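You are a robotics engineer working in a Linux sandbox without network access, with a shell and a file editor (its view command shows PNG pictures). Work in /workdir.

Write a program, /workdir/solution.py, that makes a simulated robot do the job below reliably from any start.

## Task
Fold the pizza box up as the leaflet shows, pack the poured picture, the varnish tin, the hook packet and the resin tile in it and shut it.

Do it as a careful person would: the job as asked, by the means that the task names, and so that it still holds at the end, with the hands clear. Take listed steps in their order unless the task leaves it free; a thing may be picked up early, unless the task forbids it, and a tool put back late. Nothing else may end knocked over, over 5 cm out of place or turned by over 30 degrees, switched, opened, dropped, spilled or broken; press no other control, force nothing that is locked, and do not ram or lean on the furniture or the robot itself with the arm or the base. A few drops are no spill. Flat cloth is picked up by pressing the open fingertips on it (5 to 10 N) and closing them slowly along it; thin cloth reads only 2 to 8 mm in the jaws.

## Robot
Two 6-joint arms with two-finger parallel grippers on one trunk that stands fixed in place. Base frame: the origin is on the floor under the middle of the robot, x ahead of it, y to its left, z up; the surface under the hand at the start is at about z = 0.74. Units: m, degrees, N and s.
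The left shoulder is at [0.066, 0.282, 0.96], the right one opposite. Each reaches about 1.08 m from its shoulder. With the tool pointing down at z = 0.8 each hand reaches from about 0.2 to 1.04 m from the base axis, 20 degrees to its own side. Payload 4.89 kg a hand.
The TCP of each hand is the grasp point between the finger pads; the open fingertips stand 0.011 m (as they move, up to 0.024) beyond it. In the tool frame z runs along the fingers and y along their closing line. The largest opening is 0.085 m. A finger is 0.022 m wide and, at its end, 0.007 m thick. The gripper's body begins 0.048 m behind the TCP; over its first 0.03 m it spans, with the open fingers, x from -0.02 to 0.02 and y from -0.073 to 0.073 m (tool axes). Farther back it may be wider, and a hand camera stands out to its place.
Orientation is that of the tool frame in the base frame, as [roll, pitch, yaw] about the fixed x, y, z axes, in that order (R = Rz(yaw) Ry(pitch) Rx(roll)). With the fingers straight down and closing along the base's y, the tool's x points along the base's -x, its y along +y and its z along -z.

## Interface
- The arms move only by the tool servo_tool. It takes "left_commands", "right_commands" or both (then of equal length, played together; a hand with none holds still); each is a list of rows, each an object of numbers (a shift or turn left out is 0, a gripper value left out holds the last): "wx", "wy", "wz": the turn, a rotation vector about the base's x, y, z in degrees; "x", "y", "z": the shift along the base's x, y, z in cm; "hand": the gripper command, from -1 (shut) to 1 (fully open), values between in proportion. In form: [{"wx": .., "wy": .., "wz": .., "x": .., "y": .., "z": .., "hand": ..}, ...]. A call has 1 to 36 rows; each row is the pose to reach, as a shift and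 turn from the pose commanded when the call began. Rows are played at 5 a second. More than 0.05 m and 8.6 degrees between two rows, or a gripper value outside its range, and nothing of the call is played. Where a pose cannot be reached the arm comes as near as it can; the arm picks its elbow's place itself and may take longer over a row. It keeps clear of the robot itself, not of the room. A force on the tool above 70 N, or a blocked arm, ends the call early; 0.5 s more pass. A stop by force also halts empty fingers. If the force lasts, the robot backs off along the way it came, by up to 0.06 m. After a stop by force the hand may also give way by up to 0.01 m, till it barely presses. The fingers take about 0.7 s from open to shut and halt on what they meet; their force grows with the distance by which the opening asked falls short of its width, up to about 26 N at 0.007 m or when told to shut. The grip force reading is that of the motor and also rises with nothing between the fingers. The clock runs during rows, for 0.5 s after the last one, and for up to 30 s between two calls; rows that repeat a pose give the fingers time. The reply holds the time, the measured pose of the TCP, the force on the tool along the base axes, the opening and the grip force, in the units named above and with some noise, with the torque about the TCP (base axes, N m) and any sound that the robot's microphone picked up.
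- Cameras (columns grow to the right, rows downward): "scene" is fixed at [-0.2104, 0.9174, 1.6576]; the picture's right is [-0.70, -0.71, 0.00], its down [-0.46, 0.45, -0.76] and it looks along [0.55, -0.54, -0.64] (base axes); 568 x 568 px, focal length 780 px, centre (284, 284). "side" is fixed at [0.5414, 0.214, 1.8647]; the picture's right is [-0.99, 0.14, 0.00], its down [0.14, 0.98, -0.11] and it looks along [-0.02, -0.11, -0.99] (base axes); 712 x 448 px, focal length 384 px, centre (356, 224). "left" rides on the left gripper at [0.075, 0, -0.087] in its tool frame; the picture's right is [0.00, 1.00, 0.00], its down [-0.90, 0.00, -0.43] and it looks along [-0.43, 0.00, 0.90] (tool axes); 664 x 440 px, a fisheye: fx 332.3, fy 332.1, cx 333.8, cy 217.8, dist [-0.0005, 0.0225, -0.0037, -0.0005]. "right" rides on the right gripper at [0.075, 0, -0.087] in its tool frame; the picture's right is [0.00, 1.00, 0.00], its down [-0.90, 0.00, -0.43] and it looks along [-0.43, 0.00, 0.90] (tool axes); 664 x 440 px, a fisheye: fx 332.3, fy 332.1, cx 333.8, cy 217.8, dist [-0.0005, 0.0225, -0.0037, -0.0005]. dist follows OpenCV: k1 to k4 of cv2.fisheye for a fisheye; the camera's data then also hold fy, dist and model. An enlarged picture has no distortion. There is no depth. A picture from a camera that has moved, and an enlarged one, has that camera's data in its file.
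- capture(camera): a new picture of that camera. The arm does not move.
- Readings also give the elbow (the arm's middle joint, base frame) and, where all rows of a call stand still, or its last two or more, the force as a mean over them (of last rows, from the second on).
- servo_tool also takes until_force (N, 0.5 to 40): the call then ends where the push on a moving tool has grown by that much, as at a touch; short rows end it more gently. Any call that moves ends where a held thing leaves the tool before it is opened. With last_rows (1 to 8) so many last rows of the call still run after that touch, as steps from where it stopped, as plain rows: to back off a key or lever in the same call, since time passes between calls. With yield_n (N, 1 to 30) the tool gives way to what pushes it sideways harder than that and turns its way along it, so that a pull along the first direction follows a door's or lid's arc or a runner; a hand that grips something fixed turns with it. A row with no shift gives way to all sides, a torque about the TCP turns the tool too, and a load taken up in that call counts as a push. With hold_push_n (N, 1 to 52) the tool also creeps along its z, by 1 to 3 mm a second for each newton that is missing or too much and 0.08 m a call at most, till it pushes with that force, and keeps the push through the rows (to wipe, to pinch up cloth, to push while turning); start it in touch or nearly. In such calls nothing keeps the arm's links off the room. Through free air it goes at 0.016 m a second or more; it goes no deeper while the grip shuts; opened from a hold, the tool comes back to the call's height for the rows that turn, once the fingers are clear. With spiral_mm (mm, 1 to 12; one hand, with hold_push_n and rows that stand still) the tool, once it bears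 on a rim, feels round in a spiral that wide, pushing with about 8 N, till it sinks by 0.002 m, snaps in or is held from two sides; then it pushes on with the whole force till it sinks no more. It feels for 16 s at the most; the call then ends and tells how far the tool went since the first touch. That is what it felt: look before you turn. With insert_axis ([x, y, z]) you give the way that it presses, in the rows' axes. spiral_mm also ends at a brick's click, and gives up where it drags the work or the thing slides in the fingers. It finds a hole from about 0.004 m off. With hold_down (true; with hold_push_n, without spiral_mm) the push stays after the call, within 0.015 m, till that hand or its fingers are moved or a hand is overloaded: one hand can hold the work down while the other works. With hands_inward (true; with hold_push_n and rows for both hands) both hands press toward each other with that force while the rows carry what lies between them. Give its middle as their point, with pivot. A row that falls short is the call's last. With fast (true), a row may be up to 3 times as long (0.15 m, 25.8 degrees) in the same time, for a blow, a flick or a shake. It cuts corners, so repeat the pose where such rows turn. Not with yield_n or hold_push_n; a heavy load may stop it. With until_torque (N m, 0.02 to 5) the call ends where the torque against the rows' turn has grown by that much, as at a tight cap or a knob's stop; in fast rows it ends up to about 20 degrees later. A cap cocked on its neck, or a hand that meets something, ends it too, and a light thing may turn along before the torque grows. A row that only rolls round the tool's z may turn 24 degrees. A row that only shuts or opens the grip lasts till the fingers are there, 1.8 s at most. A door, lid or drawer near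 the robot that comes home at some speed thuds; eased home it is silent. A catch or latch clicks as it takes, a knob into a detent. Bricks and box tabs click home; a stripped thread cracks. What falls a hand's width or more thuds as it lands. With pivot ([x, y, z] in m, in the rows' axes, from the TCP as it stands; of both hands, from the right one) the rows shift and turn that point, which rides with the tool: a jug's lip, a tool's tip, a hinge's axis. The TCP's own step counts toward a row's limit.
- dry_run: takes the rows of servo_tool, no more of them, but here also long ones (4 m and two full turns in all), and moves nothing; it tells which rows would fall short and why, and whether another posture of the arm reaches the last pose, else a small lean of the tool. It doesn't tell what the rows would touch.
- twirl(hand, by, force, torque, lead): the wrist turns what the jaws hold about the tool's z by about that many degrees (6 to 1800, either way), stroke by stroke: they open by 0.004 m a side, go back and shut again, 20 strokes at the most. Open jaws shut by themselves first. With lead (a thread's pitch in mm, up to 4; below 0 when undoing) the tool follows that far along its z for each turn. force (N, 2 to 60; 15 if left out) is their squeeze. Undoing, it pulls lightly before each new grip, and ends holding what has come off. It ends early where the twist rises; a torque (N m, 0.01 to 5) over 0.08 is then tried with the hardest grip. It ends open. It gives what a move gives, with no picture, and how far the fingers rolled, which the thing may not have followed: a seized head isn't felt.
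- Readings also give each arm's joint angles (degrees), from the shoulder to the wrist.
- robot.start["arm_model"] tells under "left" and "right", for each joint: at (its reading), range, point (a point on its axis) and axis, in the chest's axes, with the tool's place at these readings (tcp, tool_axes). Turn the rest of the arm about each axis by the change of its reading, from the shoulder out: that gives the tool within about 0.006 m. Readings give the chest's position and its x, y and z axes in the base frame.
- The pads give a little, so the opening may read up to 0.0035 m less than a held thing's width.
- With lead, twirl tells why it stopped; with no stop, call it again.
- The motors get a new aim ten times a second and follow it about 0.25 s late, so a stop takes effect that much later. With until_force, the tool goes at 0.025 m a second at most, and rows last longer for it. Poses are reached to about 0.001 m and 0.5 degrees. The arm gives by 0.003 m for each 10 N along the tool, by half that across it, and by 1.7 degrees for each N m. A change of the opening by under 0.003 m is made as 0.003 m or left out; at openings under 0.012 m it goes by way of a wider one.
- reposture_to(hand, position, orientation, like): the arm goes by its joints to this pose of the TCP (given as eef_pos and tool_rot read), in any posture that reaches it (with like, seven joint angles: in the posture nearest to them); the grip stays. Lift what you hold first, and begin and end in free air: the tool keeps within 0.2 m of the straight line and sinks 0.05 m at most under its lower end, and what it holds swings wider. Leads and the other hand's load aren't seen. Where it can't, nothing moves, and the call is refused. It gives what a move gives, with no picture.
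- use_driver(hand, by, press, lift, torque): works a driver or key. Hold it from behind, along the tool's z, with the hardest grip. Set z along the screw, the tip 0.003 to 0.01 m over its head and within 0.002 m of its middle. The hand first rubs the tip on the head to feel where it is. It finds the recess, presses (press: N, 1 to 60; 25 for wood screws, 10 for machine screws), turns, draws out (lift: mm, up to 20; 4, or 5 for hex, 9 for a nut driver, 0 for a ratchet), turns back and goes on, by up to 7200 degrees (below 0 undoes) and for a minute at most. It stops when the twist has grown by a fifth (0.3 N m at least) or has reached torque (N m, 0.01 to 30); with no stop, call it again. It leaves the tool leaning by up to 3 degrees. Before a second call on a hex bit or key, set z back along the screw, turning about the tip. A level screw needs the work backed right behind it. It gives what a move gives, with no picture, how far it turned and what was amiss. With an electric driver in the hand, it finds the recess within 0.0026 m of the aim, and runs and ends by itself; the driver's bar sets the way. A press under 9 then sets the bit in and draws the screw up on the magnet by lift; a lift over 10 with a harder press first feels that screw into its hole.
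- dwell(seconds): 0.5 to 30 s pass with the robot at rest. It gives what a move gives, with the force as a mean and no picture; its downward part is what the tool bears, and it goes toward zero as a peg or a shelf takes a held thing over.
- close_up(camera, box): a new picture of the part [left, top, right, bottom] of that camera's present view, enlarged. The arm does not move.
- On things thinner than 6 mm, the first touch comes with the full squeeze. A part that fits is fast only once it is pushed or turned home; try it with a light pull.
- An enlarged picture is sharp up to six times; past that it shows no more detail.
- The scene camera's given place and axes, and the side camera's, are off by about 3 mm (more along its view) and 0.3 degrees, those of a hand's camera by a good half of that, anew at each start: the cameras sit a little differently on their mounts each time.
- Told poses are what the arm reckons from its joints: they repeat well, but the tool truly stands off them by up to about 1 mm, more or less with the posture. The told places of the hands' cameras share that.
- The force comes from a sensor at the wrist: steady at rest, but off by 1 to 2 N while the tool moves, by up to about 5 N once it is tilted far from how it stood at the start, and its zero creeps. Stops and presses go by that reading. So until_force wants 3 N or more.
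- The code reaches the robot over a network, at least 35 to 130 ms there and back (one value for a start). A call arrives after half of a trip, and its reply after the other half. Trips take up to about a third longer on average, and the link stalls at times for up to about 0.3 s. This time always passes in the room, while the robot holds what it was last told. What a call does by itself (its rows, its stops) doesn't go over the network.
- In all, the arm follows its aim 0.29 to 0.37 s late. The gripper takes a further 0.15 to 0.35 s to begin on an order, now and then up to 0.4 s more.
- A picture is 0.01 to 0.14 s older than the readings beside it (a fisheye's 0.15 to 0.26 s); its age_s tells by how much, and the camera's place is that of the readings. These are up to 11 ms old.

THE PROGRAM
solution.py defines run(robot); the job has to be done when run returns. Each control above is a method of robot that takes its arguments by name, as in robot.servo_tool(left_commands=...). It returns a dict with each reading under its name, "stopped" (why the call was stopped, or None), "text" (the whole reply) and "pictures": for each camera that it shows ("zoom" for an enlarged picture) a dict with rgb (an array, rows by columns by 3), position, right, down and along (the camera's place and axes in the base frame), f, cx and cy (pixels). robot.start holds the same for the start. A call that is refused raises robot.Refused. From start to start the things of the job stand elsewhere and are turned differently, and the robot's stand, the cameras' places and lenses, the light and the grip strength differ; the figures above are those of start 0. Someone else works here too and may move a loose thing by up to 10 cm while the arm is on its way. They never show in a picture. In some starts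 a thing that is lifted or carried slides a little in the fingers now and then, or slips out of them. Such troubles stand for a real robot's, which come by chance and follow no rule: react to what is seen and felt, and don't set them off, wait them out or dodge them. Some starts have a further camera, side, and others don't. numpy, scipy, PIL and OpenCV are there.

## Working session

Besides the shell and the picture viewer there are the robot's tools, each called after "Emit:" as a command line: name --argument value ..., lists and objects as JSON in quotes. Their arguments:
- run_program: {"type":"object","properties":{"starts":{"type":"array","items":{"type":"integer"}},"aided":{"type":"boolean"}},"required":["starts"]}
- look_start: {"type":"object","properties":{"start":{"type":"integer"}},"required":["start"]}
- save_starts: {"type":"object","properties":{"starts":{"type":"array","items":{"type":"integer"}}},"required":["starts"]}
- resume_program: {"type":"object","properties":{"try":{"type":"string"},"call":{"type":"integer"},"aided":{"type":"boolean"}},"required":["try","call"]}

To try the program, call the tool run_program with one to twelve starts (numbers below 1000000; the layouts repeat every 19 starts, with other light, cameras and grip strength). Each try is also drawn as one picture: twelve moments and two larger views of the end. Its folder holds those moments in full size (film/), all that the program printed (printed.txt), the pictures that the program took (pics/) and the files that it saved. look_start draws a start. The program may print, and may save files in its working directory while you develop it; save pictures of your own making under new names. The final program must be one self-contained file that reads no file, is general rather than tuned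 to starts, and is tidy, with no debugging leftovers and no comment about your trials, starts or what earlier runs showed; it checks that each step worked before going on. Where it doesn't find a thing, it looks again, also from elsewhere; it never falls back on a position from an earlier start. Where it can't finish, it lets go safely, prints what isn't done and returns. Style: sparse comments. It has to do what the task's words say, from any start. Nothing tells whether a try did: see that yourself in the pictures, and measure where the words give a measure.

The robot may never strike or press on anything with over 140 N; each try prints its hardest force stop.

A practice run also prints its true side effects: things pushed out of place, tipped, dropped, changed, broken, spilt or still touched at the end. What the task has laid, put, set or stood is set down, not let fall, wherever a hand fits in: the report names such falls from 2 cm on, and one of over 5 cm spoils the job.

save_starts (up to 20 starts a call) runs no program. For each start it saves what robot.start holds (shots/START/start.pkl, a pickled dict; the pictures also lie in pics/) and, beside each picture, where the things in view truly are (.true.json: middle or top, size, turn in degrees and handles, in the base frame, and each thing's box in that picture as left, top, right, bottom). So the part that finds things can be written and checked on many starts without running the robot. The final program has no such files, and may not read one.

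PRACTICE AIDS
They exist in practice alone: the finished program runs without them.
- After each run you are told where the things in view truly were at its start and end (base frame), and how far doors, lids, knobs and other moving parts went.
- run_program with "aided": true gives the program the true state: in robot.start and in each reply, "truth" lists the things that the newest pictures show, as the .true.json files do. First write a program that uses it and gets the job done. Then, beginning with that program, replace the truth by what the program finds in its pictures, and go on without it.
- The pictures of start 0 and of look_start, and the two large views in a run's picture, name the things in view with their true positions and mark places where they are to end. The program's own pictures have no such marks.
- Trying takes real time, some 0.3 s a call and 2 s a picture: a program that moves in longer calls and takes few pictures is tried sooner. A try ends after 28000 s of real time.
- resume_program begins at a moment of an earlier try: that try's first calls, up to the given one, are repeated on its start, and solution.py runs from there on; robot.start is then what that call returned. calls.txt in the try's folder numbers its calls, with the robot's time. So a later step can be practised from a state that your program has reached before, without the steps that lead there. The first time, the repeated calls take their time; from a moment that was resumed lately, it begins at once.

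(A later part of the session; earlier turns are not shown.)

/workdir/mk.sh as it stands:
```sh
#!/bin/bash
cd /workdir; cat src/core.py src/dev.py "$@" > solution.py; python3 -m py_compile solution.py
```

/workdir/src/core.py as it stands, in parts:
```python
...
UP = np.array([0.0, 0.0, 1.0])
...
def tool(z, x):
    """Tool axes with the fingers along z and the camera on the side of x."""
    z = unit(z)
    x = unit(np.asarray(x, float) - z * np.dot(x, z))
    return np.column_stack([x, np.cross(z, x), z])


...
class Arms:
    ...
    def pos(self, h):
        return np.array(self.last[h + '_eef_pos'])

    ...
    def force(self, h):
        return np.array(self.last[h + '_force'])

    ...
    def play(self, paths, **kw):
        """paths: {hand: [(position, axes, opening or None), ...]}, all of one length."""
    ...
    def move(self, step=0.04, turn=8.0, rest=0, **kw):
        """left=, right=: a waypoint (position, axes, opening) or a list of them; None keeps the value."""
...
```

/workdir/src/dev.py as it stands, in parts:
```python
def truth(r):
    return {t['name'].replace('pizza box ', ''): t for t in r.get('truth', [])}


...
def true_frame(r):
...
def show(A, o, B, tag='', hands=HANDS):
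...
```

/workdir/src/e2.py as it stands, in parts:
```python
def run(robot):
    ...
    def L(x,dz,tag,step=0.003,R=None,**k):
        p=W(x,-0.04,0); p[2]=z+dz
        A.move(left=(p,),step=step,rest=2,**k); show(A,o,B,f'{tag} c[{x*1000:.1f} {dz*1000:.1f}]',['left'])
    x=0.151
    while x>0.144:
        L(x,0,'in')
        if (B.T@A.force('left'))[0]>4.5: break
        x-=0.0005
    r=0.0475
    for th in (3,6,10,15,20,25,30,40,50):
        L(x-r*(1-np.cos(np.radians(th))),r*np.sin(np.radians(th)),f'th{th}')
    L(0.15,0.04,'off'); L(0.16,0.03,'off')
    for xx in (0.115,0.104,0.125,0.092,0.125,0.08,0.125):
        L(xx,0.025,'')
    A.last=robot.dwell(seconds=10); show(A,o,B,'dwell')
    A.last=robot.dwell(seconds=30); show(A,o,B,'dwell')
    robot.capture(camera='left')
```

```bash
cd /workdir; ./L
```

```text
/workdir/runs/008_start16
7.0 r touch l [159.9 -40.3 32.4] f[-0.0 0.4 0.3] w0 | r [-0.2 74.8 13.8] f[0.6 0.6 1.5] w85  box[0 0 1] y178 t0 ['stopped in row 8 (right hand): the force on the tool changed by as much as was asked; the commanded pose now l']
8.7 r press l [160.4 -40.3 32.8] f[-0.0 0.3 0.3] w0 | r [-0.7 74.9 12.9] f[7.7 5.8 29.8] w86  box[0 0 1] y178 t0 
11.5 l touch l [161.0 -40.1 24.4] f[0.1 0.2 -0.1] w0 | r [-1.0 74.7 12.9] f[6.6 4.9 29.9] w86  box[0 -1 1] y178 t0 ['stopped in row 11 (left hand): the force on the tool changed by as much as was asked; the commanded pose now l']
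13.5 in c[151.0 0.0] l [151.1 -40.3 24.2] f[0.7 0.3 1.8] w0  box[-1 -1 1] y178 t0 
15.7 in c[150.5 0.0] l [149.7 -40.0 24.3] f[1.0 0.9 1.9] w0  box[-1 -1 1] y178 t0 
17.0 in c[150.0 0.0] l [149.6 -40.0 24.3] f[2.2 -1.1 2.1] w0  box[-1 -1 1] y178 t0 
18.3 in c[149.5 0.0] l [149.4 -39.9 24.4] f[4.9 -1.9 3.0] w0  box[-1 -1 1] y178 t0 
19.6 th3 c[149.4 2.5] l [149.1 -40.3 24.6] f[3.8 -1.9 -0.7] w0 rs=1 box[-1 -1 1] y178 t0 
20.9 th6 c[149.2 5.0] l [148.8 -40.1 27.6] f[3.6 -1.1 -2.1] w0 rs=3 box[-1 -1 1] y178 t0 
22.4 th10 c[148.8 8.2] l [147.1 -40.1 31.5] f[0.3 0.8 -0.6] w0 rs=1 box[-1 -1 1] y178 t0 
24.0 th15 c[147.9 12.3] l [146.9 -40.6 35.6] f[-0.0 0.2 0.0] w0 rs=1 box[-1 -1 1] y178 t0 
25.5 th20 c[146.6 16.2] l [145.9 -39.9 39.4] f[-0.3 -0.0 0.0] w0 rs=1 box[-1 -1 1] y178 t0 
27.0 th25 c[145.0 20.1] l [143.8 -40.0 43.4] f[0.4 0.5 -0.3] w0 rs=1 box[-2 -1 1] y178 t0 
28.5 th30 c[143.1 23.7] l [142.0 -40.3 47.4] f[0.1 0.2 -0.5] w0 rs=1 box[-2 -1 1] y178 t0 
30.2 th40 c[138.4 30.5] l [137.4 -39.9 54.2] f[0.5 0.1 -0.3] w0 rs=1 box[-2 -1 1] y178 t0 
31.9 th50 c[132.5 36.4] l [131.1 -40.3 60.2] f[-0.0 0.1 -0.4] w0 rs=1 box[-2 -1 1] y178 t0 
34.2 off c[150.0 40.0] l [149.2 -40.0 63.2] f[-0.4 0.2 0.2] w0 rs=1 box[-2 -1 1] y178 t0 
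36.3 off c[160.0 30.0] l [159.0 -40.6 53.1] f[-0.1 -0.0 0.3] w0 rs=1 box[-2 -1 1] y178 t0 
40.6  c[115.0 25.0] l [114.2 -40.0 48.3] f[0.6 0.5 -0.1] w0 rs=1 box[-2 -1 1] y178 t0 
42.5  c[104.0 25.0] l [102.9 -40.0 48.6] f[0.4 0.3 0.1] w0 rs=1 box[-2 -1 1] y178 t0 
45.0  c[125.0 25.0] l [123.6 -40.8 48.4] f[-0.2 0.2 -0.2] w0 rs=1 box[-2 -1 1] y178 t0 
48.3  c[92.0 25.0] l [91.0 -40.2 48.2] f[0.2 0.6 -0.1] w0 rs=1 box[-2 -1 1] y178 t0 
51.6  c[125.0 25.0] l [123.8 -40.2 48.6] f[-0.5 0.4 -0.1] w0 rs=1 box[-2 -1 1] y178 t0 
55.7  c[80.0 25.0] l [79.0 -40.8 48.5] f[0.4 0.3 0.0] w0 rs=1 box[-2 -1 1] y178 t0 
59.8  c[125.0 25.0] l [123.7 -40.4 48.6] f[-0.3 0.3 -0.2] w0 rs=1 box[-2 -1 1] y178 t0 
70.3 dwell l [123.6 -40.5 48.6] f[-0.3 0.4 -0.2] w0 | r [-2.2 73.7 13.0] f[2.1 1.7 28.2] w86 rs=1 box[-2 -2 1] y178 t0 
100.9 dwell l [123.7 -40.5 48.5] f[-0.5 0.5 -0.1] w0 | r [-2.4 73.6 12.9] f[2.0 1.3 28.1] w86 rs=1 box[-2 -2 1] y178 t0 
```

```bash
cd /workdir; python3 - <<'E'
s=open('src/e2.py').read()
s=s[:s.index("    r=0.0475")]
s+='''    r=0.0475
    L(x-0.002,0,'load')
    path=[]
    for th in (4,8,12,17,22,28,34,40):
        p=W(x-0.002*min(1,(45-th)/25)-r*(1-np.cos(np.radians(th))),-0.04,0); p[2]=z+r*np.sin(np.radians(th))
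        path.append((p,Rl,None))
    A.play({'left':path}); show(A,o,B,'arc')
    for xx in (0.125,0.14,0.115,0.104,0.135,0.092,0.125,0.08,0.125):
        L(xx,0.028,'',step=0.008)
    A.last=robot.dwell(seconds=10); show(A,o,B,'dwell')
    A.last=robot.dwell(seconds=30); show(A,o,B,'dwell')
    robot.capture(camera='left')
'''
open('src/e2.py','w').write(s)
E
./mk.sh src/e2.py
```

```text
(no output)
```

Emit:
run_program --starts '[16]' --aided true

```text
start 16: the program ran to its end; ended at 82 s after 26 calls; force stops 0; side effects: home box is still touched; picture: runs/009_start16/film.png
truly, at the start (base frame, m): pizza box middle [0.676, 0.068, 0.741], turned 178.0 degrees; poured picture middle [0.747, 0.437, 0.748], turned -102.0 degrees; pizza box inside top [0.676, 0.067, 0.743], turned 178.0 degrees; varnish tin middle [0.609, 0.4, 0.749], turned -152.0 degrees; hook packet middle [0.86, -0.256, 0.749], turned 78.0 degrees; resin tile middle [0.539, -0.411, 0.748], turned -135.0 degrees; pizza box lid middle [0.667, -0.168, 0.741], turned to 0.0 degrees (shut 90.0, open 0.0); pizza box lid flap middle [0.663, -0.279, 0.741], turned to 0.0 degrees (shut 90.0, open 0.0); pizza box right lid wing middle [0.562, -0.167, 0.741], turned to 0.0 degrees (shut 90.0, open 0.0); pizza box inner wall middle [0.682, 0.243, 0.741], turned to 0.0 degrees (shut 90.0, open 0.0); pizza box left lid wing middle [0.773, -0.175, 0.741], turned to 0.0 degrees (shut 90.0, open 0.0); pizza box right front ear middle [0.565, 0.195, 0.741], turned to -0.0 degrees (shut 90.0, open 0.0); pizza box wall top middle [0.681, 0.216, 0.741], turned to -0.0 degrees (shut 90.0, open 0.0); pizza box back wall middle [0.672, -0.052, 0.741], turned to -0.0 degrees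 (shut 90.0, open 0.0); pizza box front wall middle [0.68, 0.189, 0.741], turned to -0.0 degrees (shut 90.0, open 0.0); pizza box right back ear middle [0.556, -0.048, 0.741], turned to 0.0 degrees (shut 90.0, open 0.0)
truly, at the end (base frame, m): pizza box middle [0.679, 0.07, 0.741], turned 178.0 degrees; poured picture middle [0.747, 0.437, 0.748], turned -102.0 degrees; pizza box inside top [0.679, 0.068, 0.743], turned 178.0 degrees; varnish tin middle [0.609, 0.4, 0.749], turned -152.0 degrees; hook packet middle [0.86, -0.256, 0.749], turned 78.0 degrees; resin tile middle [0.539, -0.411, 0.748], turned -135.0 degrees; pizza box back wall middle [0.674, -0.051, 0.741], turned to 0.0 degrees (shut 90.0, open 0.0); pizza box right side middle [0.563, 0.074, 0.742], turned to 0.1 degrees (shut 90.0, open 0.0); pizza box right front ear middle [0.568, 0.196, 0.742], turned to 0.0 degrees (shut 90.0, open 0.0); pizza box right back ear middle [0.559, -0.046, 0.742], turned to 0.0 degrees (shut 90.0, open 0.0); pizza box left back ear middle [0.79, -0.055, 0.742], turned to 0.0 degrees (shut 90.0, open 0.0); pizza box left side middle [0.794, 0.066, 0.742], turned to 0.0 degrees (shut 90.0, open 0.0); pizza box front wall middle [0.683, 0.19, 0.742], turned to -0.0 degrees (shut 90.0, open 0.0); pizza box lid middle [0.67, -0.166, 0.742], turned to -0.0 degrees (shut 90.0, open 0.0); pizza box wall top middle [0.684, 0.218, 0.742], turned to -0.0 degrees (shut 90.0, open 0.0); pizza box inner wall middle [0.685, 0.245, 0.742], turned to 0.0 degrees (shut 90.0, open 0.0)
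truly, parts that move: pizza box lid turns from 90 (shut) to 0 (open) degrees: 0 at the start, 0 to 0 on the way, -0 at the end; pizza box lid flap turns from 90 (shut) to 0 (open) degrees: 0 at the start, 0 to 0 on the way, 0 at the end; pizza box right lid wing turns from 90 (shut) to 0 (open) degrees: 0 at the start, 0 to 0 on the way, 0 at the end; pizza box inner wall turns from 90 (shut) to 0 (open) degrees: 0 at the start, 0 to 0 on the way, 0 at the end; pizza box left lid wing turns from 90 (shut) to 0 (open) degrees: 0 at the start, 0 to 0 on the way, -0 at the end; pizza box right front ear turns from 90 (shut) to 0 (open) degrees: -0 at the start, -0 to -0 on the way, 0 at the end; pizza box wall top turns from 90 (shut) to 0 (open) degrees: -0 at the start, -0 to -0 on the way, -0 at the end; pizza box back wall turns from 90 (shut) to 0 (open) degrees: -0 at the start, -0 to -0 on the way, 0 at the end
```

```bash
cd /workdir; ./L | tail -n +5
```

```text
13.5 in c[151.0 0.0] l [150.4 -40.2 24.1] f[0.9 0.4 2.0] w0  box[0 -1 1] y178 t0 
14.8 in c[150.5 0.0] l [150.4 -40.2 24.1] f[0.8 0.2 2.0] w0  box[0 -1 1] y178 t0 
16.1 in c[150.0 0.0] l [150.0 -40.4 24.3] f[1.5 -0.8 1.6] w0  box[-1 -1 1] y178 t0 
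17.4 in c[149.5 0.0] l [149.9 -40.3 24.3] f[1.0 -0.6 1.9] w0  box[-1 -1 1] y178 t0 
18.7 in c[149.0 0.0] l [149.8 -40.2 24.5] f[1.9 -0.4 0.0] w0  box[-1 -1 1] y178 t0 
20.0 in c[148.5 0.0] l [149.5 -40.2 24.4] f[5.1 -1.8 1.9] w0  box[-1 -1 1] y178 t0 
21.3 load c[146.5 0.0] l [148.7 -40.5 24.3] f[7.6 -0.4 3.2] w0  box[-1 -1 1] y178 t0 
23.6 arc l [136.6 -40.4 54.8] f[0.1 -0.1 -0.3] w0 | r [-1.8 74.6 13.0] f[2.2 2.4 28.3] w86  box[-2 -1 1] y178 t0 
25.1  c[125.0 28.0] l [124.1 -40.4 51.9] f[0.5 -0.1 -0.4] w0  box[-2 -1 1] y178 t0 
26.6  c[140.0 28.0] l [139.8 -40.1 51.7] f[-0.0 0.4 0.1] w0  box[-2 -1 1] y178 t0 
28.5  c[115.0 28.0] l [114.5 -40.7 52.2] f[0.1 0.2 -0.2] w0  box[-2 -1 1] y178 t0 
30.0  c[104.0 28.0] l [103.2 -40.7 51.5] f[0.3 0.3 -0.3] w0  box[-2 -1 1] y178 t0 
31.9  c[135.0 28.0] l [134.7 -40.3 52.4] f[-0.5 0.2 0.1] w0  box[-2 -1 1] y178 t0 
34.2  c[92.0 28.0] l [91.4 -40.9 52.3] f[0.1 0.1 0.4] w0  box[-2 -1 1] y178 t0 
36.3  c[125.0 28.0] l [124.4 -40.9 52.3] f[-0.2 0.1 0.0] w0  box[-2 -1 1] y178 t0 
38.6  c[80.0 28.0] l [79.4 -40.3 52.4] f[0.2 0.5 0.1] w0  box[-2 -1 1] y178 t0 
40.9  c[125.0 28.0] l [124.7 -40.1 52.1] f[-0.1 0.3 -0.2] w0  box[-2 -1 1] y178 t0 
51.5 dwell l [124.6 -40.1 52.1] f[-0.1 0.4 -0.2] w0 | r [-2.3 74.2 12.9] f[1.1 1.6 28.1] w86  box[-2 -1 1] y178 t0 
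82.0 dwell l [124.6 -40.1 52.1] f[-0.1 0.2 -0.1] w0 | r [-2.4 73.8 13.0] f[1.0 3.1 30.4] w86  box[-3 -2 1] y178 t0 
```

```bash
cd /workdir; cat > src/e2.py <<'E'

def run(robot):
    A = Arms(robot)
    o, B = true_frame(robot.start)
    W = lambda x,y,z: o + B@[x,y,z]
    Rr = tool(B@[0,0,-1], B@[0,1,0])
    tip = lambda p,R: p - R[:,2]*0.0243
    A.move(right=(tip(W(0,0.08,0.08),Rr),Rr,0.085), left=(W(0.16,-0.06,0.12),tool(B@[0,0,-1], B@[0,-1,0]),0), rest=2)
    A.move(right=(tip(W(0,0.08,0.0),Rr),), rest=2)
    A.move(right=(tip(W(0,0.08,-0.02),Rr),), step=0.002, until_force=4)
    A.move(right=(None,), rest=4, hold_push_n=35, hold_down=True); show(A,o,B,'r press')
    robot.capture(camera='side')
    r=0.0475
    def attempt(kind,tilt,load,y=-0.06):
        zd=B@[-np.sin(np.radians(tilt)),0,-np.cos(np.radians(tilt))]
        if kind=='x': R=tool(zd,B@[1,0,0]); g=0; off=R@[-0.011,0,0.0243]
        else:
            R=tool(zd,B@[0,-1,0]); s=np.sign(R[:,1]@B[:,0])
            if kind=='out': g=0; off=R@[0,-s*0.0065,0.0243]
            else: g=0.04; off=R@[0,s*0.02,0.022]
        b=truth(A.last).get('pizza box'); 
        e=0.1385+((B.T@(np.array(b['centre'])-o))[0] if b else 0)
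        P=lambda x,z: W(x,y,z)-off
        A.move(left=[(P(0.15,0.06),R,g),(P(e+0.006,0.008),)],rest=1)
        A.move(left=(P(e+0.006,-0.01),),step=0.0015,until_force=3)
        z=(A.pos('left')+off)[2]-0.74
        x=e+0.002
        while x>e-0.006:
            A.move(left=(P(x,z),),rest=2)
            if (B.T@A.force('left'))[0]>3: break
            x-=0.0007
        A.move(left=(P(x-load,z),),rest=2)
        show(A,o,B,f'== {kind} {tilt} {load} z={z*1000:.1f} x={x*1000:.1f} e={e*1000:.1f}',['left'])
        for ths in ((2,4,6),(9,12,15),(20,25,30)):
            A.play({'left':[(P(x-load*min(1,(45-th)/25)-r*(1-np.cos(np.radians(th))),z+r*np.sin(np.radians(th))),R,None) for th in ths]})
            show(A,o,B,f'   th{ths[-1]}',['left'])
        A.move(left=[(P(0.16,0.04),),(P(0.16,0.07),)]); show(A,o,B,'   off',['left'])
        A.move(left=[(P(0.125,0.07),tool(-UP,R[:,0]),0)])
        A.move(left=[(W(0.13,y,0.027),)],step=0.01,rest=1)
        A.move(left=[(W(0.13,y,0.08),)])
    for a in [('in',5,0.002),('in',15,0.002),('out',0,0.002),('out',8,0.002),('x',0,0.002),('x',10,0.002),('in',5,0.005)]:
        attempt(*a)
E
./mk.sh src/e2.py
```

```text
(no output)
```

Emit:
run_program --starts '[16]' --aided true

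```text
start 16: the program ran to its end; ended at 178 s after 121 calls; force stops 0; side effects: home box is still touched; picture: runs/010_start16/film.png
truly, at the start (base frame, m): pizza box middle [0.676, 0.068, 0.741], turned 178.0 degrees; poured picture middle [0.747, 0.437, 0.748], turned -102.0 degrees; pizza box inside top [0.676, 0.067, 0.743], turned 178.0 degrees; varnish tin middle [0.609, 0.4, 0.749], turned -152.0 degrees; hook packet middle [0.86, -0.256, 0.749], turned 78.0 degrees; resin tile middle [0.539, -0.411, 0.748], turned -135.0 degrees; pizza box lid middle [0.667, -0.168, 0.741], turned to 0.0 degrees (shut 90.0, open 0.0); pizza box lid flap middle [0.663, -0.279, 0.741], turned to 0.0 degrees (shut 90.0, open 0.0); pizza box right lid wing middle [0.562, -0.167, 0.741], turned to 0.0 degrees (shut 90.0, open 0.0); pizza box inner wall middle [0.682, 0.243, 0.741], turned to 0.0 degrees (shut 90.0, open 0.0); pizza box left lid wing middle [0.773, -0.175, 0.741], turned to 0.0 degrees (shut 90.0, open 0.0); pizza box right front ear middle [0.565, 0.195, 0.741], turned to -0.0 degrees (shut 90.0, open 0.0); pizza box wall top middle [0.681, 0.216, 0.741], turned to -0.0 degrees (shut 90.0, open 0.0); pizza box back wall middle [0.672, -0.052, 0.741], turned to -0.0 degrees (shut 90.0, open 0.0); pizza box front wall middle [0.68, 0.189, 0.741], turned to -0.0 degrees (shut 90.0, open 0.0); pizza box right back ear middle [0.556, -0.048, 0.741], turned to 0.0 degrees (shut 90.0, open 0.0)
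truly, at the end (base frame, m): pizza box middle [0.682, 0.069, 0.741], turned 177.0 degrees; poured picture middle [0.747, 0.437, 0.748], turned -102.0 degrees; pizza box inside top [0.682, 0.068, 0.743], turned 177.0 degrees; varnish tin middle [0.609, 0.4, 0.749], turned -152.0 degrees; hook packet middle [0.86, -0.256, 0.749], turned 78.0 degrees; resin tile middle [0.539, -0.411, 0.748], turned -135.0 degrees; pizza box back wall middle [0.676, -0.051, 0.741], turned to 0.0 degrees (shut 90.0, open 0.0); pizza box right side middle [0.566, 0.075, 0.743], turned to 3.0 degrees (shut 90.0, open 0.0); pizza box right front ear middle [0.573, 0.197, 0.743], turned to 0.0 degrees (shut 90.0, open 0.0); pizza box right back ear middle [0.56, -0.045, 0.743], turned to 0.0 degrees (shut 90.0, open 0.0); pizza box left back ear middle [0.791, -0.057, 0.742], turned to 0.0 degrees (shut 90.0, open 0.0); pizza box left side middle [0.797, 0.064, 0.742], turned to 0.0 degrees (shut 90.0, open 0.0); pizza box lid middle [0.67, -0.167, 0.741], turned to -0.0 degrees (shut 90.0, open 0.0); pizza box front wall middle [0.688, 0.19, 0.742], turned to -0.0 degrees (shut 90.0, open 0.0); pizza box wall top middle [0.689, 0.217, 0.742], turned to -0.0 degrees (shut 90.0, open 0.0); pizza box right lid wing middle [0.564, -0.165, 0.741], turned to 0.0 degrees (shut 90.0, open 0.0)
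truly, parts that move: pizza box lid turns from 90 (shut) to 0 (open) degrees: 0 at the start, 0 to 0 on the way, -0 at the end; pizza box lid flap turns from 90 (shut) to 0 (open) degrees: 0 at the start, 0 to 0 on the way, 0 at the end; pizza box right lid wing turns from 90 (shut) to 0 (open) degrees: 0 at the start, 0 to 0 on the way, 0 at the end; pizza box inner wall turns from 90 (shut) to 0 (open) degrees: 0 at the start, 0 to 0 on the way, -0 at the end; pizza box left lid wing turns from 90 (shut) to 0 (open) degrees: 0 at the start, 0 to 0 on the way, 0 at the end; pizza box right front ear turns from 90 (shut) to 0 (open) degrees: -0 at the start, -0 to -0 on the way, 0 at the end; pizza box wall top turns from 90 (shut) to 0 (open) degrees: -0 at the start, -0 to -0 on the way, -0 at the end; pizza box back wall turns from 90 (shut) to 0 (open) degrees: -0 at the start, -0 to -0 on the way, 0 at the end
```

```bash
cd /workdir; ./L
```

```text
/workdir/runs/010_start16
8.9 r press l [160.8 -60.2 120.7] f[-0.1 0.2 -0.1] w0 | r [-0.8 79.8 12.8] f[9.0 5.7 34.5] w86  box[0 0 1] y178 t0 
22.8 == in 5 0.002 z=0.9 x=137.0 e=138.5 l [119.1 -60.0 24.5] f[6.0 0.9 2.5] w41  box[-1 -1 1] y178 t0 
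24.1    th6 l [118.5 -59.9 27.9] f[6.1 -1.7 -1.5] w41 rs=4 box[-2 -1 1] y178 t0 
25.4    th15 l [115.5 -59.6 36.5] f[0.6 0.5 0.3] w40  box[-2 -1 1] y178 t0 
26.7    th30 l [111.5 -59.4 48.2] f[0.4 0.4 -0.2] w40  box[-2 -1 1] y178 t0 
27.8    off l [142.0 -59.8 93.0] f[0.3 0.3 -0.1] w40  box[-2 -1 1] y178 t0 
45.4 == in 15 0.002 z=2.4 x=135.0 e=136.5 l [121.9 -60.5 28.4] f[5.5 0.4 0.4] w41  box[-2 -1 1] y178 t0 
46.7    th6 l [121.5 -60.9 32.3] f[4.9 -0.9 -1.6] w41 rs=4 box[-3 -1 1] y178 t0 
48.0    th15 l [118.0 -60.8 40.6] f[0.7 0.7 0.1] w40  box[-3 -1 1] y178 t0 
49.3    th30 l [114.4 -60.7 52.5] f[0.3 0.4 0.1] w40  box[-3 -1 1] y178 t0 
50.4    off l [146.9 -60.8 96.0] f[0.3 0.4 -0.1] w40  box[-3 -1 1] y178 t0 
68.1 == out 0 0.002 z=0.2 x=134.0 e=135.5 l [141.4 -60.6 24.4] f[7.6 -0.0 2.9] w0  box[-3 -1 1] y178 t0 
69.4    th6 l [140.9 -61.0 27.9] f[6.3 0.3 -1.4] w0 rs=4 box[-3 -1 1] y178 t0 
70.7    th15 l [136.5 -61.0 36.6] f[0.2 0.1 -0.4] w0  box[-4 -1 1] y178 t0 
72.0    th30 l [133.0 -60.9 47.7] f[-0.3 -0.0 -0.6] w0  box[-4 -1 1] y178 t0 
73.1    off l [166.8 -60.7 94.0] f[0.3 0.1 -0.2] w0  box[-4 -1 1] y178 t0 
89.9 == out 8 0.002 z=1.6 x=133.0 e=134.5 l [140.5 -60.5 26.4] f[3.9 0.1 5.8] w0  box[-4 -1 1] y178 t0 
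91.2    th6 l [140.7 -60.0 29.0] f[0.4 0.2 0.0] w0  box[-4 -1 1] y178 t0 
92.5    th15 l [138.9 -60.4 36.5] f[0.1 0.4 0.0] w0  box[-4 -1 1] y178 t0 
93.8    th30 l [135.0 -60.5 48.3] f[0.8 0.3 -0.1] w0  box[-4 -1 1] y178 t0 
94.9    off l [169.5 -60.7 92.8] f[0.1 0.3 -0.2] w0  box[-4 -1 1] y178 t0 
111.4 == x 0 0.002 z=0.3 x=134.4 e=134.5 l [145.9 -59.8 24.2] f[6.8 0.3 3.3] w0  box[-4 -1 1] y178 t0 
112.7    th6 l [145.5 -60.1 27.1] f[8.0 0.3 -1.7] w0 rs=3 box[-4 -1 1] y177 t0 
114.0    th15 l [141.3 -60.1 35.9] f[0.2 0.0 0.1] w0  box[-4 -1 1] y177 t0 
115.3    th30 l [137.5 -59.6 48.4] f[0.2 0.6 -0.3] w0  box[-4 -1 1] y177 t0 
116.4    off l [171.1 -59.8 93.7] f[-0.1 -0.3 -0.3] w0  box[-4 -1 1] y177 t0 
141.0 == x 10 0.002 z=3.9 x=128.1 e=134.5 l [140.9 -60.5 26.5] f[1.2 -0.8 1.9] w0  box[-4 -1 1] y177 t0 
142.3    th6 l [140.8 -60.4 30.7] f[0.3 0.4 0.1] w0  box[-4 -1 1] y177 t0 
143.8    th15 l [139.0 -60.7 37.9] f[0.6 0.0 -0.1] w0  box[-4 -1 1] y177 t0 
145.1    th30 l [135.1 -60.2 49.5] f[0.2 0.1 -0.1] w0  box[-4 -1 1] y177 t0 
146.4    off l [174.5 -60.4 91.6] f[0.6 0.0 -0.4] w0  box[-4 -1 1] y177 t0 
165.6 == in 5 0.005 z=1.1 x=133.1 e=134.6 l [113.5 -60.7 24.4] f[11.5 -1.9 2.1] w43  box[-5 -1 1] y177 t0 
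166.9    th6 l [113.2 -61.0 27.6] f[9.1 -3.0 -1.1] w42 rs=4 box[-5 -1 1] y177 t0 
168.2    th15 l [111.8 -61.0 34.1] f[9.0 -3.3 -3.2] w42 rs=12 box[-6 -1 1] y177 t0 
170.4    th30 l [105.3 -61.8 48.9] f[0.5 0.0 -0.3] w40 rs=3 box[-6 -1 1] y177 t0 
172.4    off l [141.3 -61.0 93.9] f[0.1 0.1 -0.1] w40 rs=3 box[-6 -1 1] y177 t0 
```

```bash
cd /workdir
cat > src/e2.py <<'E'

def run(robot):
    A = Arms(robot)
    o, B = true_frame(robot.start)
    W = lambda x,y,z: o + B@[x,y,z]
    Rr = tool(B@[0,0,-1], B@[0,1,0])
    tip = lambda p,R: p - R[:,2]*0.0243
    hx,hy=-0.03,0.06
    A.move(right=(tip(W(hx,hy,0.08),Rr),Rr,0.085), left=(W(0.16,-0.04,0.12),tool(B@[0,0,-1], B@[0,-1,0]),0), rest=2)
    A.move(right=(tip(W(hx,hy,0.0),Rr),), rest=2)
    A.move(right=(tip(W(hx,hy,-0.02),Rr),), step=0.002, until_force=4)
    A.move(right=(None,), rest=4, hold_push_n=45, hold_down=True); show(A,o,B,'r press')
    robot.capture(camera='side')
    r=0.0475
    tilt,load,y=5,0.007,-0.04
    zd=B@[-np.sin(np.radians(tilt)),0,-np.cos(np.radians(tilt))]
    R=tool(zd,B@[0,-1,0]); s=np.sign(R[:,1]@B[:,0])
    g=0.06; off=R@[0,s*0.03,0.0195]
    e=0.1375
    P=lambda x,z: W(x,y,z)-off
    A.move(left=[(P(0.15,0.06),R,g),(P(e+0.006,0.008),)],rest=1)
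    A.move(left=(P(e+0.006,-0.01),),step=0.0015,until_force=3)
    z=(A.pos('left')+off)[2]-0.74
    x=e
    A.move(left=(P(x-load,z),),step=0.002,rest=2)
    show(A,o,B,f'== z={z*1000:.1f}')
    for ths in ((2,4,6),(9,12,15),(20,25),(30,35),(40,45)):
        A.play({'left':[(P(x-load*min(1,(60-th)/30)-r*(1-np.cos(np.radians(th))),z+r*np.sin(np.radians(th))),R,None) for th in ths]})
        show(A,o,B,f'   th{ths[-1]}',['left'])
    A.move(left=[(P(0.15,0.035),)]); show(A,o,B,'   off',['left'])
    A.move(left=[(P(0.17,0.06),)])
    R=tool(B@[-0.5,0,-0.87],B@[0,-1,0])
    T=lambda x,z: tip(W(x,y,z),R)
    A.move(left=[(T(0.17,0.04),R,0),(T(0.16,0.008),),(T(0.135,0.008),)])
    for xx,zz in ((0.125,0.015),(0.14,0.015),(0.115,0.02),(0.13,0.02),(0.108,0.025),(0.102,0.025),(0.098,0.025),(0.12,0.025),(0.09,0.025),(0.115,0.025),(0.08,0.025),(0.11,0.025)):
        A.move(left=(T(xx,zz),),step=0.008,rest=2); show(A,o,B,f'{xx}',['left'])
    A.last=robot.dwell(seconds=10); show(A,o,B,'dwell')
    A.last=robot.dwell(seconds=30); show(A,o,B,'dwell')
E
./mk.sh src/e2.py
```

```text
(no output)
```

Emit:
run_program --starts '[16]' --aided true

```text
start 16: the program ran to its end; ended at 88 s after 30 calls; force stops 0; side effects: home box is still touched; picture: runs/011_start16/film.png
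truly, at the start (base frame, m): pizza box middle [0.676, 0.068, 0.741], turned 178.0 degrees; poured picture middle [0.747, 0.437, 0.748], turned -102.0 degrees; pizza box inside top [0.676, 0.067, 0.743], turned 178.0 degrees; varnish tin middle [0.609, 0.4, 0.749], turned -152.0 degrees; hook packet middle [0.86, -0.256, 0.749], turned 78.0 degrees; resin tile middle [0.539, -0.411, 0.748], turned -135.0 degrees; pizza box lid middle [0.667, -0.168, 0.741], turned to 0.0 degrees (shut 90.0, open 0.0); pizza box lid flap middle [0.663, -0.279, 0.741], turned to 0.0 degrees (shut 90.0, open 0.0); pizza box right lid wing middle [0.562, -0.167, 0.741], turned to 0.0 degrees (shut 90.0, open 0.0); pizza box inner wall middle [0.682, 0.243, 0.741], turned to 0.0 degrees (shut 90.0, open 0.0); pizza box left lid wing middle [0.773, -0.175, 0.741], turned to 0.0 degrees (shut 90.0, open 0.0); pizza box right front ear middle [0.565, 0.195, 0.741], turned to -0.0 degrees (shut 90.0, open 0.0); pizza box wall top middle [0.681, 0.216, 0.741], turned to -0.0 degrees (shut 90.0, open 0.0); pizza box back wall middle [0.672, -0.052, 0.741], turned to -0.0 degrees (shut 90.0, open 0.0); pizza box front wall middle [0.68, 0.189, 0.741], turned to -0.0 degrees (shut 90.0, open 0.0); pizza box right back ear middle [0.556, -0.048, 0.741], turned to 0.0 degrees (shut 90.0, open 0.0)
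truly, at the end (base frame, m): pizza box middle [0.68, 0.07, 0.741], turned 178.0 degrees; poured picture middle [0.747, 0.437, 0.748], turned -102.0 degrees; pizza box inside top [0.68, 0.068, 0.743], turned 178.0 degrees; varnish tin middle [0.609, 0.4, 0.749], turned -152.0 degrees; hook packet middle [0.86, -0.256, 0.749], turned 78.0 degrees; resin tile middle [0.539, -0.411, 0.748], turned -135.0 degrees; pizza box right side middle [0.564, 0.075, 0.743], turned to 2.7 degrees (shut 90.0, open 0.0); pizza box back wall middle [0.675, -0.051, 0.742], turned to 0.0 degrees (shut 90.0, open 0.0); pizza box right front ear middle [0.569, 0.197, 0.743], turned to -0.0 degrees (shut 90.0, open 0.0); pizza box left back ear middle [0.791, -0.054, 0.742], turned to 0.0 degrees (shut 90.0, open 0.0); pizza box left side middle [0.795, 0.066, 0.742], turned to 0.0 degrees (shut 90.0, open 0.0); pizza box right back ear middle [0.56, -0.046, 0.743], turned to 0.0 degrees (shut 90.0, open 0.0); pizza box front wall middle [0.684, 0.191, 0.742], turned to 0.0 degrees (shut 90.0, open 0.0); pizza box wall top middle [0.686, 0.218, 0.742], turned to -0.0 degrees (shut 90.0, open 0.0); pizza box lid middle [0.671, -0.166, 0.742], turned to -0.0 degrees (shut 90.0, open 0.0); pizza box inner wall middle [0.687, 0.245, 0.742], turned to -0.0 degrees (shut 90.0, open 0.0)
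truly, parts that move: pizza box lid turns from 90 (shut) to 0 (open) degrees: 0 at the start, 0 to 0 on the way, -0 at the end; pizza box lid flap turns from 90 (shut) to 0 (open) degrees: 0 at the start, 0 to 0 on the way, 0 at the end; pizza box right lid wing turns from 90 (shut) to 0 (open) degrees: 0 at the start, 0 to 0 on the way, 0 at the end; pizza box inner wall turns from 90 (shut) to 0 (open) degrees: 0 at the start, 0 to 0 on the way, -0 at the end; pizza box left lid wing turns from 90 (shut) to 0 (open) degrees: 0 at the start, 0 to 0 on the way, 0 at the end; pizza box right front ear turns from 90 (shut) to 0 (open) degrees: -0 at the start, -0 to -0 on the way, -0 at the end; pizza box wall top turns from 90 (shut) to 0 (open) degrees: -0 at the start, -0 to -0 on the way, -0 at the end; pizza box back wall turns from 90 (shut) to 0 (open) degrees: -0 at the start, -0 to -0 on the way, 0 at the end
```

```bash
cd /workdir; ./L
```

```text
/workdir/runs/011_start16
9.0 r press l [161.0 -39.6 120.3] f[0.1 0.1 0.0] w0 | r [-30.8 60.4 12.7] f[9.8 8.4 44.9] w86  box[0 0 1] y178 t0 
16.3 == z=-0.2 l [106.9 -40.4 21.0] f[11.4 -1.9 0.7] w63 | r [-32.1 59.5 12.8] f[4.3 5.4 43.5] w86  box[-2 -1 1] y178 t0 
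17.6    th6 l [106.1 -40.6 25.0] f[11.5 -3.9 -1.2] w63 rs=5 box[-2 -1 1] y178 t0 
18.9    th15 l [104.7 -41.0 31.6] f[10.7 -4.3 -2.5] w62 rs=12 box[-3 -1 1] y178 t0 
20.0    th25 l [98.9 -40.1 41.6] f[0.2 0.2 0.0] w60 rs=3 box[-3 -1 1] y178 t0 
21.1    th35 l [95.0 -40.0 49.2] f[0.8 0.3 -0.2] w60 rs=3 box[-3 -1 1] y178 t0 
22.2    th45 l [92.5 -40.3 55.1] f[0.4 0.4 -0.2] w60 rs=3 box[-3 -1 1] y178 t0 
23.1    off l [122.2 -40.0 56.8] f[-0.0 0.4 0.1] w60 rs=3 box[-3 -2 1] y178 t0 
27.6 0.125 l [137.4 -40.2 36.3] f[1.3 0.0 0.3] w0 rs=3 box[-3 -2 1] y178 t0 
29.1 0.14 l [152.7 -39.7 35.4] f[0.7 0.2 0.6] w0 rs=3 box[-3 -2 1] y178 t0 
31.0 0.115 l [127.6 -40.2 41.1] f[1.4 0.6 0.6] w0 rs=3 box[-3 -2 1] y178 t0 
32.5 0.13 l [142.4 -40.1 41.3] f[0.6 0.2 0.3] w0 rs=3 box[-3 -2 1] y178 t0 
34.2 0.108 l [120.7 -39.9 46.3] f[1.0 0.3 0.6] w0 rs=3 box[-3 -2 1] y178 t0 
35.5 0.102 l [114.8 -40.0 46.2] f[1.1 0.3 0.7] w0 rs=3 box[-3 -2 1] y178 t0 
36.8 0.098 l [111.5 -40.0 46.2] f[1.1 0.2 0.6] w0 rs=3 box[-3 -2 1] y178 t0 
38.5 0.12 l [132.3 -40.4 46.0] f[0.7 0.3 1.0] w0 rs=3 box[-3 -2 1] y178 t0 
40.5 0.09 l [102.7 -40.1 45.6] f[1.7 0.3 0.4] w0 rs=3 box[-4 -2 1] y178 t0 
42.4 0.115 l [127.9 -39.9 46.4] f[0.6 0.5 0.2] w0 rs=3 box[-4 -2 1] y178 t0 
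44.5 0.08 l [92.8 -40.2 46.3] f[1.3 0.4 0.4] w0 rs=3 box[-4 -2 1] y178 t0 
46.4 0.11 l [122.7 -39.7 46.1] f[0.8 0.5 0.2] w0 rs=3 box[-4 -2 1] y178 t0 
56.9 dwell l [122.7 -39.7 46.0] f[0.7 0.5 0.5] w0 | r [-32.9 58.7 12.7] f[1.7 3.1 43.0] w86 rs=3 box[-4 -2 1] y178 t0 
87.5 dwell l [122.7 -39.7 46.0] f[0.8 0.3 0.4] w0 | r [-33.3 58.5 12.7] f[1.3 2.4 42.8] w86 rs=3 box[-4 -2 1] y178 t0 
```

```bash
cd /workdir; cat > src/e4.py <<'E'

def tiplen(g):
    return float(np.interp(g,[0,0.02,0.04,0.06,0.075,0.085],[0.0243,0.0238,0.0224,0.0193,0.015,0.0108]))

def run(robot):
    A = Arms(robot)
    o, B = true_frame(robot.start)
    W = lambda x,y,z: o + B@[x,y,z]
    def hold(h,x,y,xd):
        R=tool(-UP,B@xd)
        A.move(**{h:[(A.p[h]*[1,1,0]+[0,0,0.86],),(W(x,y,0.12),R,0.085),(W(x,y,0.02),)]},rest=1)
        A.move(**{h:(W(x,y,0.0),)},step=0.002,until_force=4)
        A.move(**{h:(None,)},rest=4,hold_push_n=45,hold_down=True); show(A,o,B,'press',[h])
    def attempt(h,hinge,u,r,cam,a0,a1,press,load,g=0.04):
        u=np.array(u,float); hinge=np.array(hinge,float)
        b=truth(A.last).get('pizza box')
        if b: hinge[:2]+=(B.T@(np.array(b['centre'])-o))[:2]
        def pose(s,z,a):
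            R=tool(B@(-u*np.sin(np.radians(a))-UP*np.cos(np.radians(a))),B@cam)
            sg=np.sign(R[:,1]@(B@u))
            return (W(*(hinge+u*s+UP*z))-R@[0,sg*g/2,tiplen(g)],R,g)
        A.move(**{h:[(A.p[h]*[1,1,0]+[0,0,0.85],),pose(r+0.005,0.08,a0),pose(r+0.005,0.006,a0)]},rest=1)
        A.move(**{h:pose(r+0.005,-0.01,a0)},step=0.0015,until_force=3)
        z=A.pos(h)[2]-pose(r,0,a0)[0][2]
        A.move(**{h:[pose(r+0.003,z-press,a0),pose(r-load,z-press,a0)]},step=0.003,rest=1)
        show(A,o,B,f'== a{a0}-{a1} press{press} load{load} z={z*1000:.1f}',[h])
        for ths in ((0,3,6),(9,12,15),(20,25),(30,35),(40,45)):
            A.play({h:[pose(r*np.cos(np.radians(th))-load*min(1,(60-th)/30),z+r*np.sin(np.radians(th)),a0+(a1-a0)*min(1,th/20)) for th in ths]})
            show(A,o,B,f'   th{ths[-1]}',[h])
        A.move(**{h:pose(r+0.01,0.035,a1)}); show(A,o,B,'   off',[h])
        A.move(**{h:pose(r+0.01,0.08,a0)})
    robot.capture(camera='side')
    hold('right',-0.02,0.06,[0,1,0])
    attempt('left',[0.0915,-0.04,0],[1,0,0],0.047,[0,-1,0],5,5,0.005,0.007)
    attempt('left',[-0.0915,-0.07,0],[-1,0,0],0.047,[0,-1,0],0,15,0.005,0.007)
    A.move(right=(A.p['right']+[0,-0.15,0.12],),left=(W(0,-0.1,0.15),))
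    hold('left',0,0.16,[0,-1,0])
    robot.capture(camera='side')
    attempt('right',[0.087,0.27,0],[1,0,0],0.039,[0,1,0],3,25,0.005,0.007)
    attempt('right',[-0.087,0.27,0],[-1,0,0],0.039,[0,1,0],0,0,0.008,0.010)
E
./mk.sh src/e4.py
```

```text
(no output)
```

Emit:
run_program --starts '[16]' --aided true

```text
start 16: the program ran to its end; ended at 78 s after 49 calls; force stops 1, the hardest at 70 N; side effects: none; picture: runs/012_start16/film.png
truly, at the start (base frame, m): pizza box middle [0.676, 0.068, 0.741], turned 178.0 degrees; poured picture middle [0.747, 0.437, 0.748], turned -102.0 degrees; pizza box inside top [0.676, 0.067, 0.743], turned 178.0 degrees; varnish tin middle [0.609, 0.4, 0.749], turned -152.0 degrees; hook packet middle [0.86, -0.256, 0.749], turned 78.0 degrees; resin tile middle [0.539, -0.411, 0.748], turned -135.0 degrees; pizza box lid middle [0.667, -0.168, 0.741], turned to 0.0 degrees (shut 90.0, open 0.0); pizza box lid flap middle [0.663, -0.279, 0.741], turned to 0.0 degrees (shut 90.0, open 0.0); pizza box right lid wing middle [0.562, -0.167, 0.741], turned to 0.0 degrees (shut 90.0, open 0.0); pizza box inner wall middle [0.682, 0.243, 0.741], turned to 0.0 degrees (shut 90.0, open 0.0); pizza box left lid wing middle [0.773, -0.175, 0.741], turned to 0.0 degrees (shut 90.0, open 0.0); pizza box right front ear middle [0.565, 0.195, 0.741], turned to -0.0 degrees (shut 90.0, open 0.0); pizza box wall top middle [0.681, 0.216, 0.741], turned to -0.0 degrees (shut 90.0, open 0.0); pizza box back wall middle [0.672, -0.052, 0.741], turned to -0.0 degrees (shut 90.0, open 0.0); pizza box front wall middle [0.68, 0.189, 0.741], turned to -0.0 degrees (shut 90.0, open 0.0); pizza box right back ear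 middle [0.556, -0.048, 0.741], turned to 0.0 degrees (shut 90.0, open 0.0)
truly, at the end (base frame, m): pizza box middle [0.676, 0.064, 0.742], turned 178.0 degrees; poured picture middle [0.747, 0.437, 0.748], turned -102.0 degrees; pizza box inside top [0.676, 0.062, 0.743], turned 178.0 degrees; varnish tin middle [0.609, 0.4, 0.749], turned -152.0 degrees; hook packet middle [0.86, -0.256, 0.749], turned 78.0 degrees; resin tile middle [0.539, -0.411, 0.748], turned -135.0 degrees; pizza box back wall middle [0.672, -0.057, 0.742], turned to -0.0 degrees (shut 90.0, open 0.0); pizza box left lid wing middle [0.774, -0.179, 0.742], turned to 0.0 degrees (shut 90.0, open 0.0); pizza box lid middle [0.669, -0.172, 0.741], turned to 0.0 degrees (shut 90.0, open 0.0); pizza box left back ear middle [0.788, -0.06, 0.742], turned to 0.1 degrees (shut 90.0, open 0.0); pizza box right back ear middle [0.557, -0.053, 0.743], turned to 0.0 degrees (shut 90.0, open 0.0); pizza box right lid wing middle [0.563, -0.172, 0.742], turned to 0.2 degrees (shut 90.0, open 0.0); pizza box lid flap middle [0.665, -0.283, 0.742], turned to 0.1 degrees (shut 90.0, open 0.0); pizza box left side middle [0.792, 0.06, 0.742], turned to 0.0 degrees (shut 90.0, open 0.0); pizza box right side middle [0.561, 0.067, 0.743], turned to 3.4 degrees (shut 90.0, open 0.0); pizza box front wall middle [0.68, 0.184, 0.742], turned to 0.0 degrees (shut 90.0, open 0.0)
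truly, parts that move: pizza box lid turns from 90 (shut) to 0 (open) degrees: 0 at the start, 0 to 0 on the way, 0 at the end; pizza box lid flap turns from 90 (shut) to 0 (open) degrees: 0 at the start, 0 to 0.1 on the way, 0.1 at the end; pizza box right lid wing turns from 90 (shut) to 0 (open) degrees: 0 at the start, 0 to 0.2 on the way, 0.2 at the end; pizza box inner wall turns from 90 (shut) to 0 (open) degrees: 0 at the start, 0 to 0 on the way, -0 at the end; pizza box left lid wing turns from 90 (shut) to 0 (open) degrees: 0 at the start, 0 to 0 on the way, 0 at the end; pizza box right front ear turns from 90 (shut) to 0 (open) degrees: -0 at the start, -0 to -0 on the way, 0 at the end; pizza box wall top turns from 90 (shut) to 0 (open) degrees: -0 at the start, -0 to -0 on the way, -0 at the end; pizza box back wall turns from 90 (shut) to 0 (open) degrees: -0 at the start, -0 to -0 on the way, -0 at the end
```

```bash
cd /workdir; ./L
```

```text
/workdir/runs/012_start16
8.3 press r [-20.5 59.7 12.8] f[11.4 7.7 44.1] w86  box[0 0 1] y178 t0 
18.4 == a5-5 press0.005 load0.007 z=0.8 l [118.0 -39.9 24.1] f[13.7 0.9 14.2] w43  box[-1 -1 1] y178 t0 
19.7    th6 l [117.4 -40.5 27.6] f[10.1 -1.3 -1.2] w42 rs=4 box[-2 -1 1] y178 t0 
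21.0    th15 l [115.8 -40.8 34.4] f[9.7 -0.8 -2.9] w42 rs=12 box[-2 -1 1] y178 t0 
22.1    th25 l [113.1 -40.6 42.1] f[9.2 -0.6 -2.1] w42 rs=21 box[-3 -1 1] y178 t0 
23.9    th35 l [106.3 -40.1 51.7] f[0.2 0.6 0.1] w40 rs=3 box[-3 -1 1] y178 t0 
25.0    th45 l [103.6 -40.2 57.9] f[0.4 -0.3 -0.1] w40 rs=3 box[-3 -1 1] y178 t0 
25.9    off l [130.0 -40.8 59.3] f[-0.1 0.3 0.2] w40 rs=3 box[-3 -1 1] y178 t0 
33.6 == a0-15 press0.005 load0.007 z=3.4 l [-116.7 -71.6 25.2] f[-4.9 0.2 7.5] w41 rs=3 box[-3 -1 1] y178 t0 
34.9    th6 l [-115.2 -71.2 32.3] f[-0.2 0.4 -0.4] w40 rs=3 box[-3 -1 1] y178 t0 
36.2    th15 l [-116.9 -71.3 41.1] f[-0.6 0.5 -0.6] w40 rs=3 box[-3 -1 1] y178 t0 
37.3    th25 l [-116.2 -71.1 49.9] f[-0.5 0.3 -0.8] w40 rs=3 box[-3 -1 1] y178 t0 
38.4    th35 l [-113.2 -71.2 56.9] f[-0.6 -0.1 -0.4] w40 rs=3 box[-3 -1 1] y178 t0 
39.5    th45 l [-110.5 -71.4 63.2] f[-0.8 0.5 -0.8] w40 rs=3 box[-3 -1 1] y178 t0 
40.4    off l [-136.6 -71.5 61.7] f[-0.4 0.5 -0.4] w40 rs=3 box[-3 -1 1] y178 t0 
48.8 press l [-1.9 127.6 87.3] f[-0.2 -1.3 1.5] w85 rs=3 box[-1 12 2] y178 t0 
55.3 == a3-25 press0.005 load0.007 z=1.0 r [100.6 282.3 23.4] f[7.0 1.2 13.1] w41 rs=3 box[-7 6 2] y178 t0 ['stops so far: 1, the hardest at 70 N']
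56.5    th6 r [100.7 282.3 29.7] f[-0.5 0.4 0.2] w30 rs=3 box[-9 5 2] y179 t0 ['stops so far: 1, the hardest at 70 N', 'stopped in row 3 (right hand): the held thing left the tool; the commanded pose is now the measured one']
57.9    th15 r [104.9 281.9 38.9] f[-0.5 0.2 0.3] w40 rs=3 box[-9 5 2] y179 t0 ['stops so far: 1, the hardest at 70 N']
58.9    th25 r [105.4 282.3 46.1] f[-0.1 0.2 -0.1] w40 rs=3 box[-9 5 2] y179 t0 ['stops so far: 1, the hardest at 70 N']
60.1    th35 r [102.8 281.8 52.6] f[-0.7 -0.4 0.0] w40 rs=3 box[-9 5 2] y179 t0 ['stops so far: 1, the hardest at 70 N']
61.2    th45 r [101.3 282.2 57.5] f[-0.5 0.2 0.0] w40 rs=3 box[-9 5 2] y179 t0 ['stops so far: 1, the hardest at 70 N']
62.1    off r [126.1 282.2 63.9] f[-0.7 0.4 0.5] w40 rs=3 box[-9 5 2] y179 t0 ['stops so far: 1, the hardest at 70 N']
70.1 == a0-0 press0.008 load0.01 z=2.8 r [-108.8 275.1 24.4] f[-5.8 0.2 12.7] w42 rs=3 box[-3 5 2] y178 t0 ['stops so far: 1, the hardest at 70 N']
71.1    th6 r [-105.0 274.8 28.8] f[0.4 0.2 0.6] w39 rs=3 box[-0 4 2] y178 t0 ['stops so far: 1, the hardest at 70 N', 'stopped in row 3 (right hand): the held thing left the tool; the commanded pose is now the measured one']
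72.4    th15 r [-103.7 274.7 35.0] f[-0.0 0.3 0.1] w39 rs=3 box[-0 4 2] y178 t0 ['stops so far: 1, the hardest at 70 N']
73.5    th25 r [-101.7 274.2 41.5] f[-0.1 0.5 0.1] w39 rs=3 box[-0 4 2] y178 t0 ['stops so far: 1, the hardest at 70 N']
74.6    th35 r [-100.0 274.5 47.3] f[-0.0 0.9 -0.1] w39 rs=3 box[-0 4 2] y178 t0 ['stops so far: 1, the hardest at 70 N']
75.7    th45 r [-99.1 274.3 52.7] f[-0.1 0.4 0.0] w39 rs=3 box[-0 4 2] y178 t0 ['stops so far: 1, the hardest at 70 N']
76.6    off r [-125.3 274.6 57.2] f[0.2 0.3 0.5] w39 rs=3 box[-0 4 2] y178 t0 ['stops so far: 1, the hardest at 70 N']
```

```bash
cd /workdir; python3 - <<'E'
s=open('src/e4.py').read()
s=s[:s.index("    robot.capture(camera='side')\n    hold('right'")]
s+='''    robot.capture(camera='side')
    hold('right',-0.02,0.06,[0,1,0])
    attempt('left',[0.0915,-0.04,0],[1,0,0],0.047,[0,-1,0],5,5,0.005,0.007)
    attempt('left',[0.0915,-0.04,0],[1,0,0],0.047,[0,-1,0],8,20,0.003,0.006)
    R=tool(B@[-0.3,0,-0.95],B@[0,-1,0]); y=-0.04
    T=lambda x,z: W(x,y,z)-R[:,2]*0.0243
    A.move(left=[(T(0.17,0.06),R,0),(T(0.16,0.006),),(T(0.135,0.006),)])
    for xx,zz in ((0.125,0.015),(0.14,0.012),(0.115,0.02),(0.135,0.015),(0.105,0.025),(0.13,0.02),(0.097,0.025),(0.13,0.02),(0.088,0.025),(0.125,0.025),(0.078,0.025),(0.12,0.025)):
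        A.move(left=(T(xx,zz),),step=0.008,rest=2); show(A,o,B,f'{xx}',['left'])
    A.last=robot.dwell(seconds=10); show(A,o,B,'dwell',['left'])
    A.last=robot.dwell(seconds=30); show(A,o,B,'dwell',['left'])
'''
s=s.replace("pose(r*np.cos(np.radians(th))-load*min(1,(60-th)/30),z+r*np.sin(np.radians(th)),","pose((r-load)*np.cos(np.radians(th)),z+(r-load)*np.sin(np.radians(th)),")
open('src/e4.py','w').write(s)
E
./mk.sh src/e4.py
```

```text
(no output)
```

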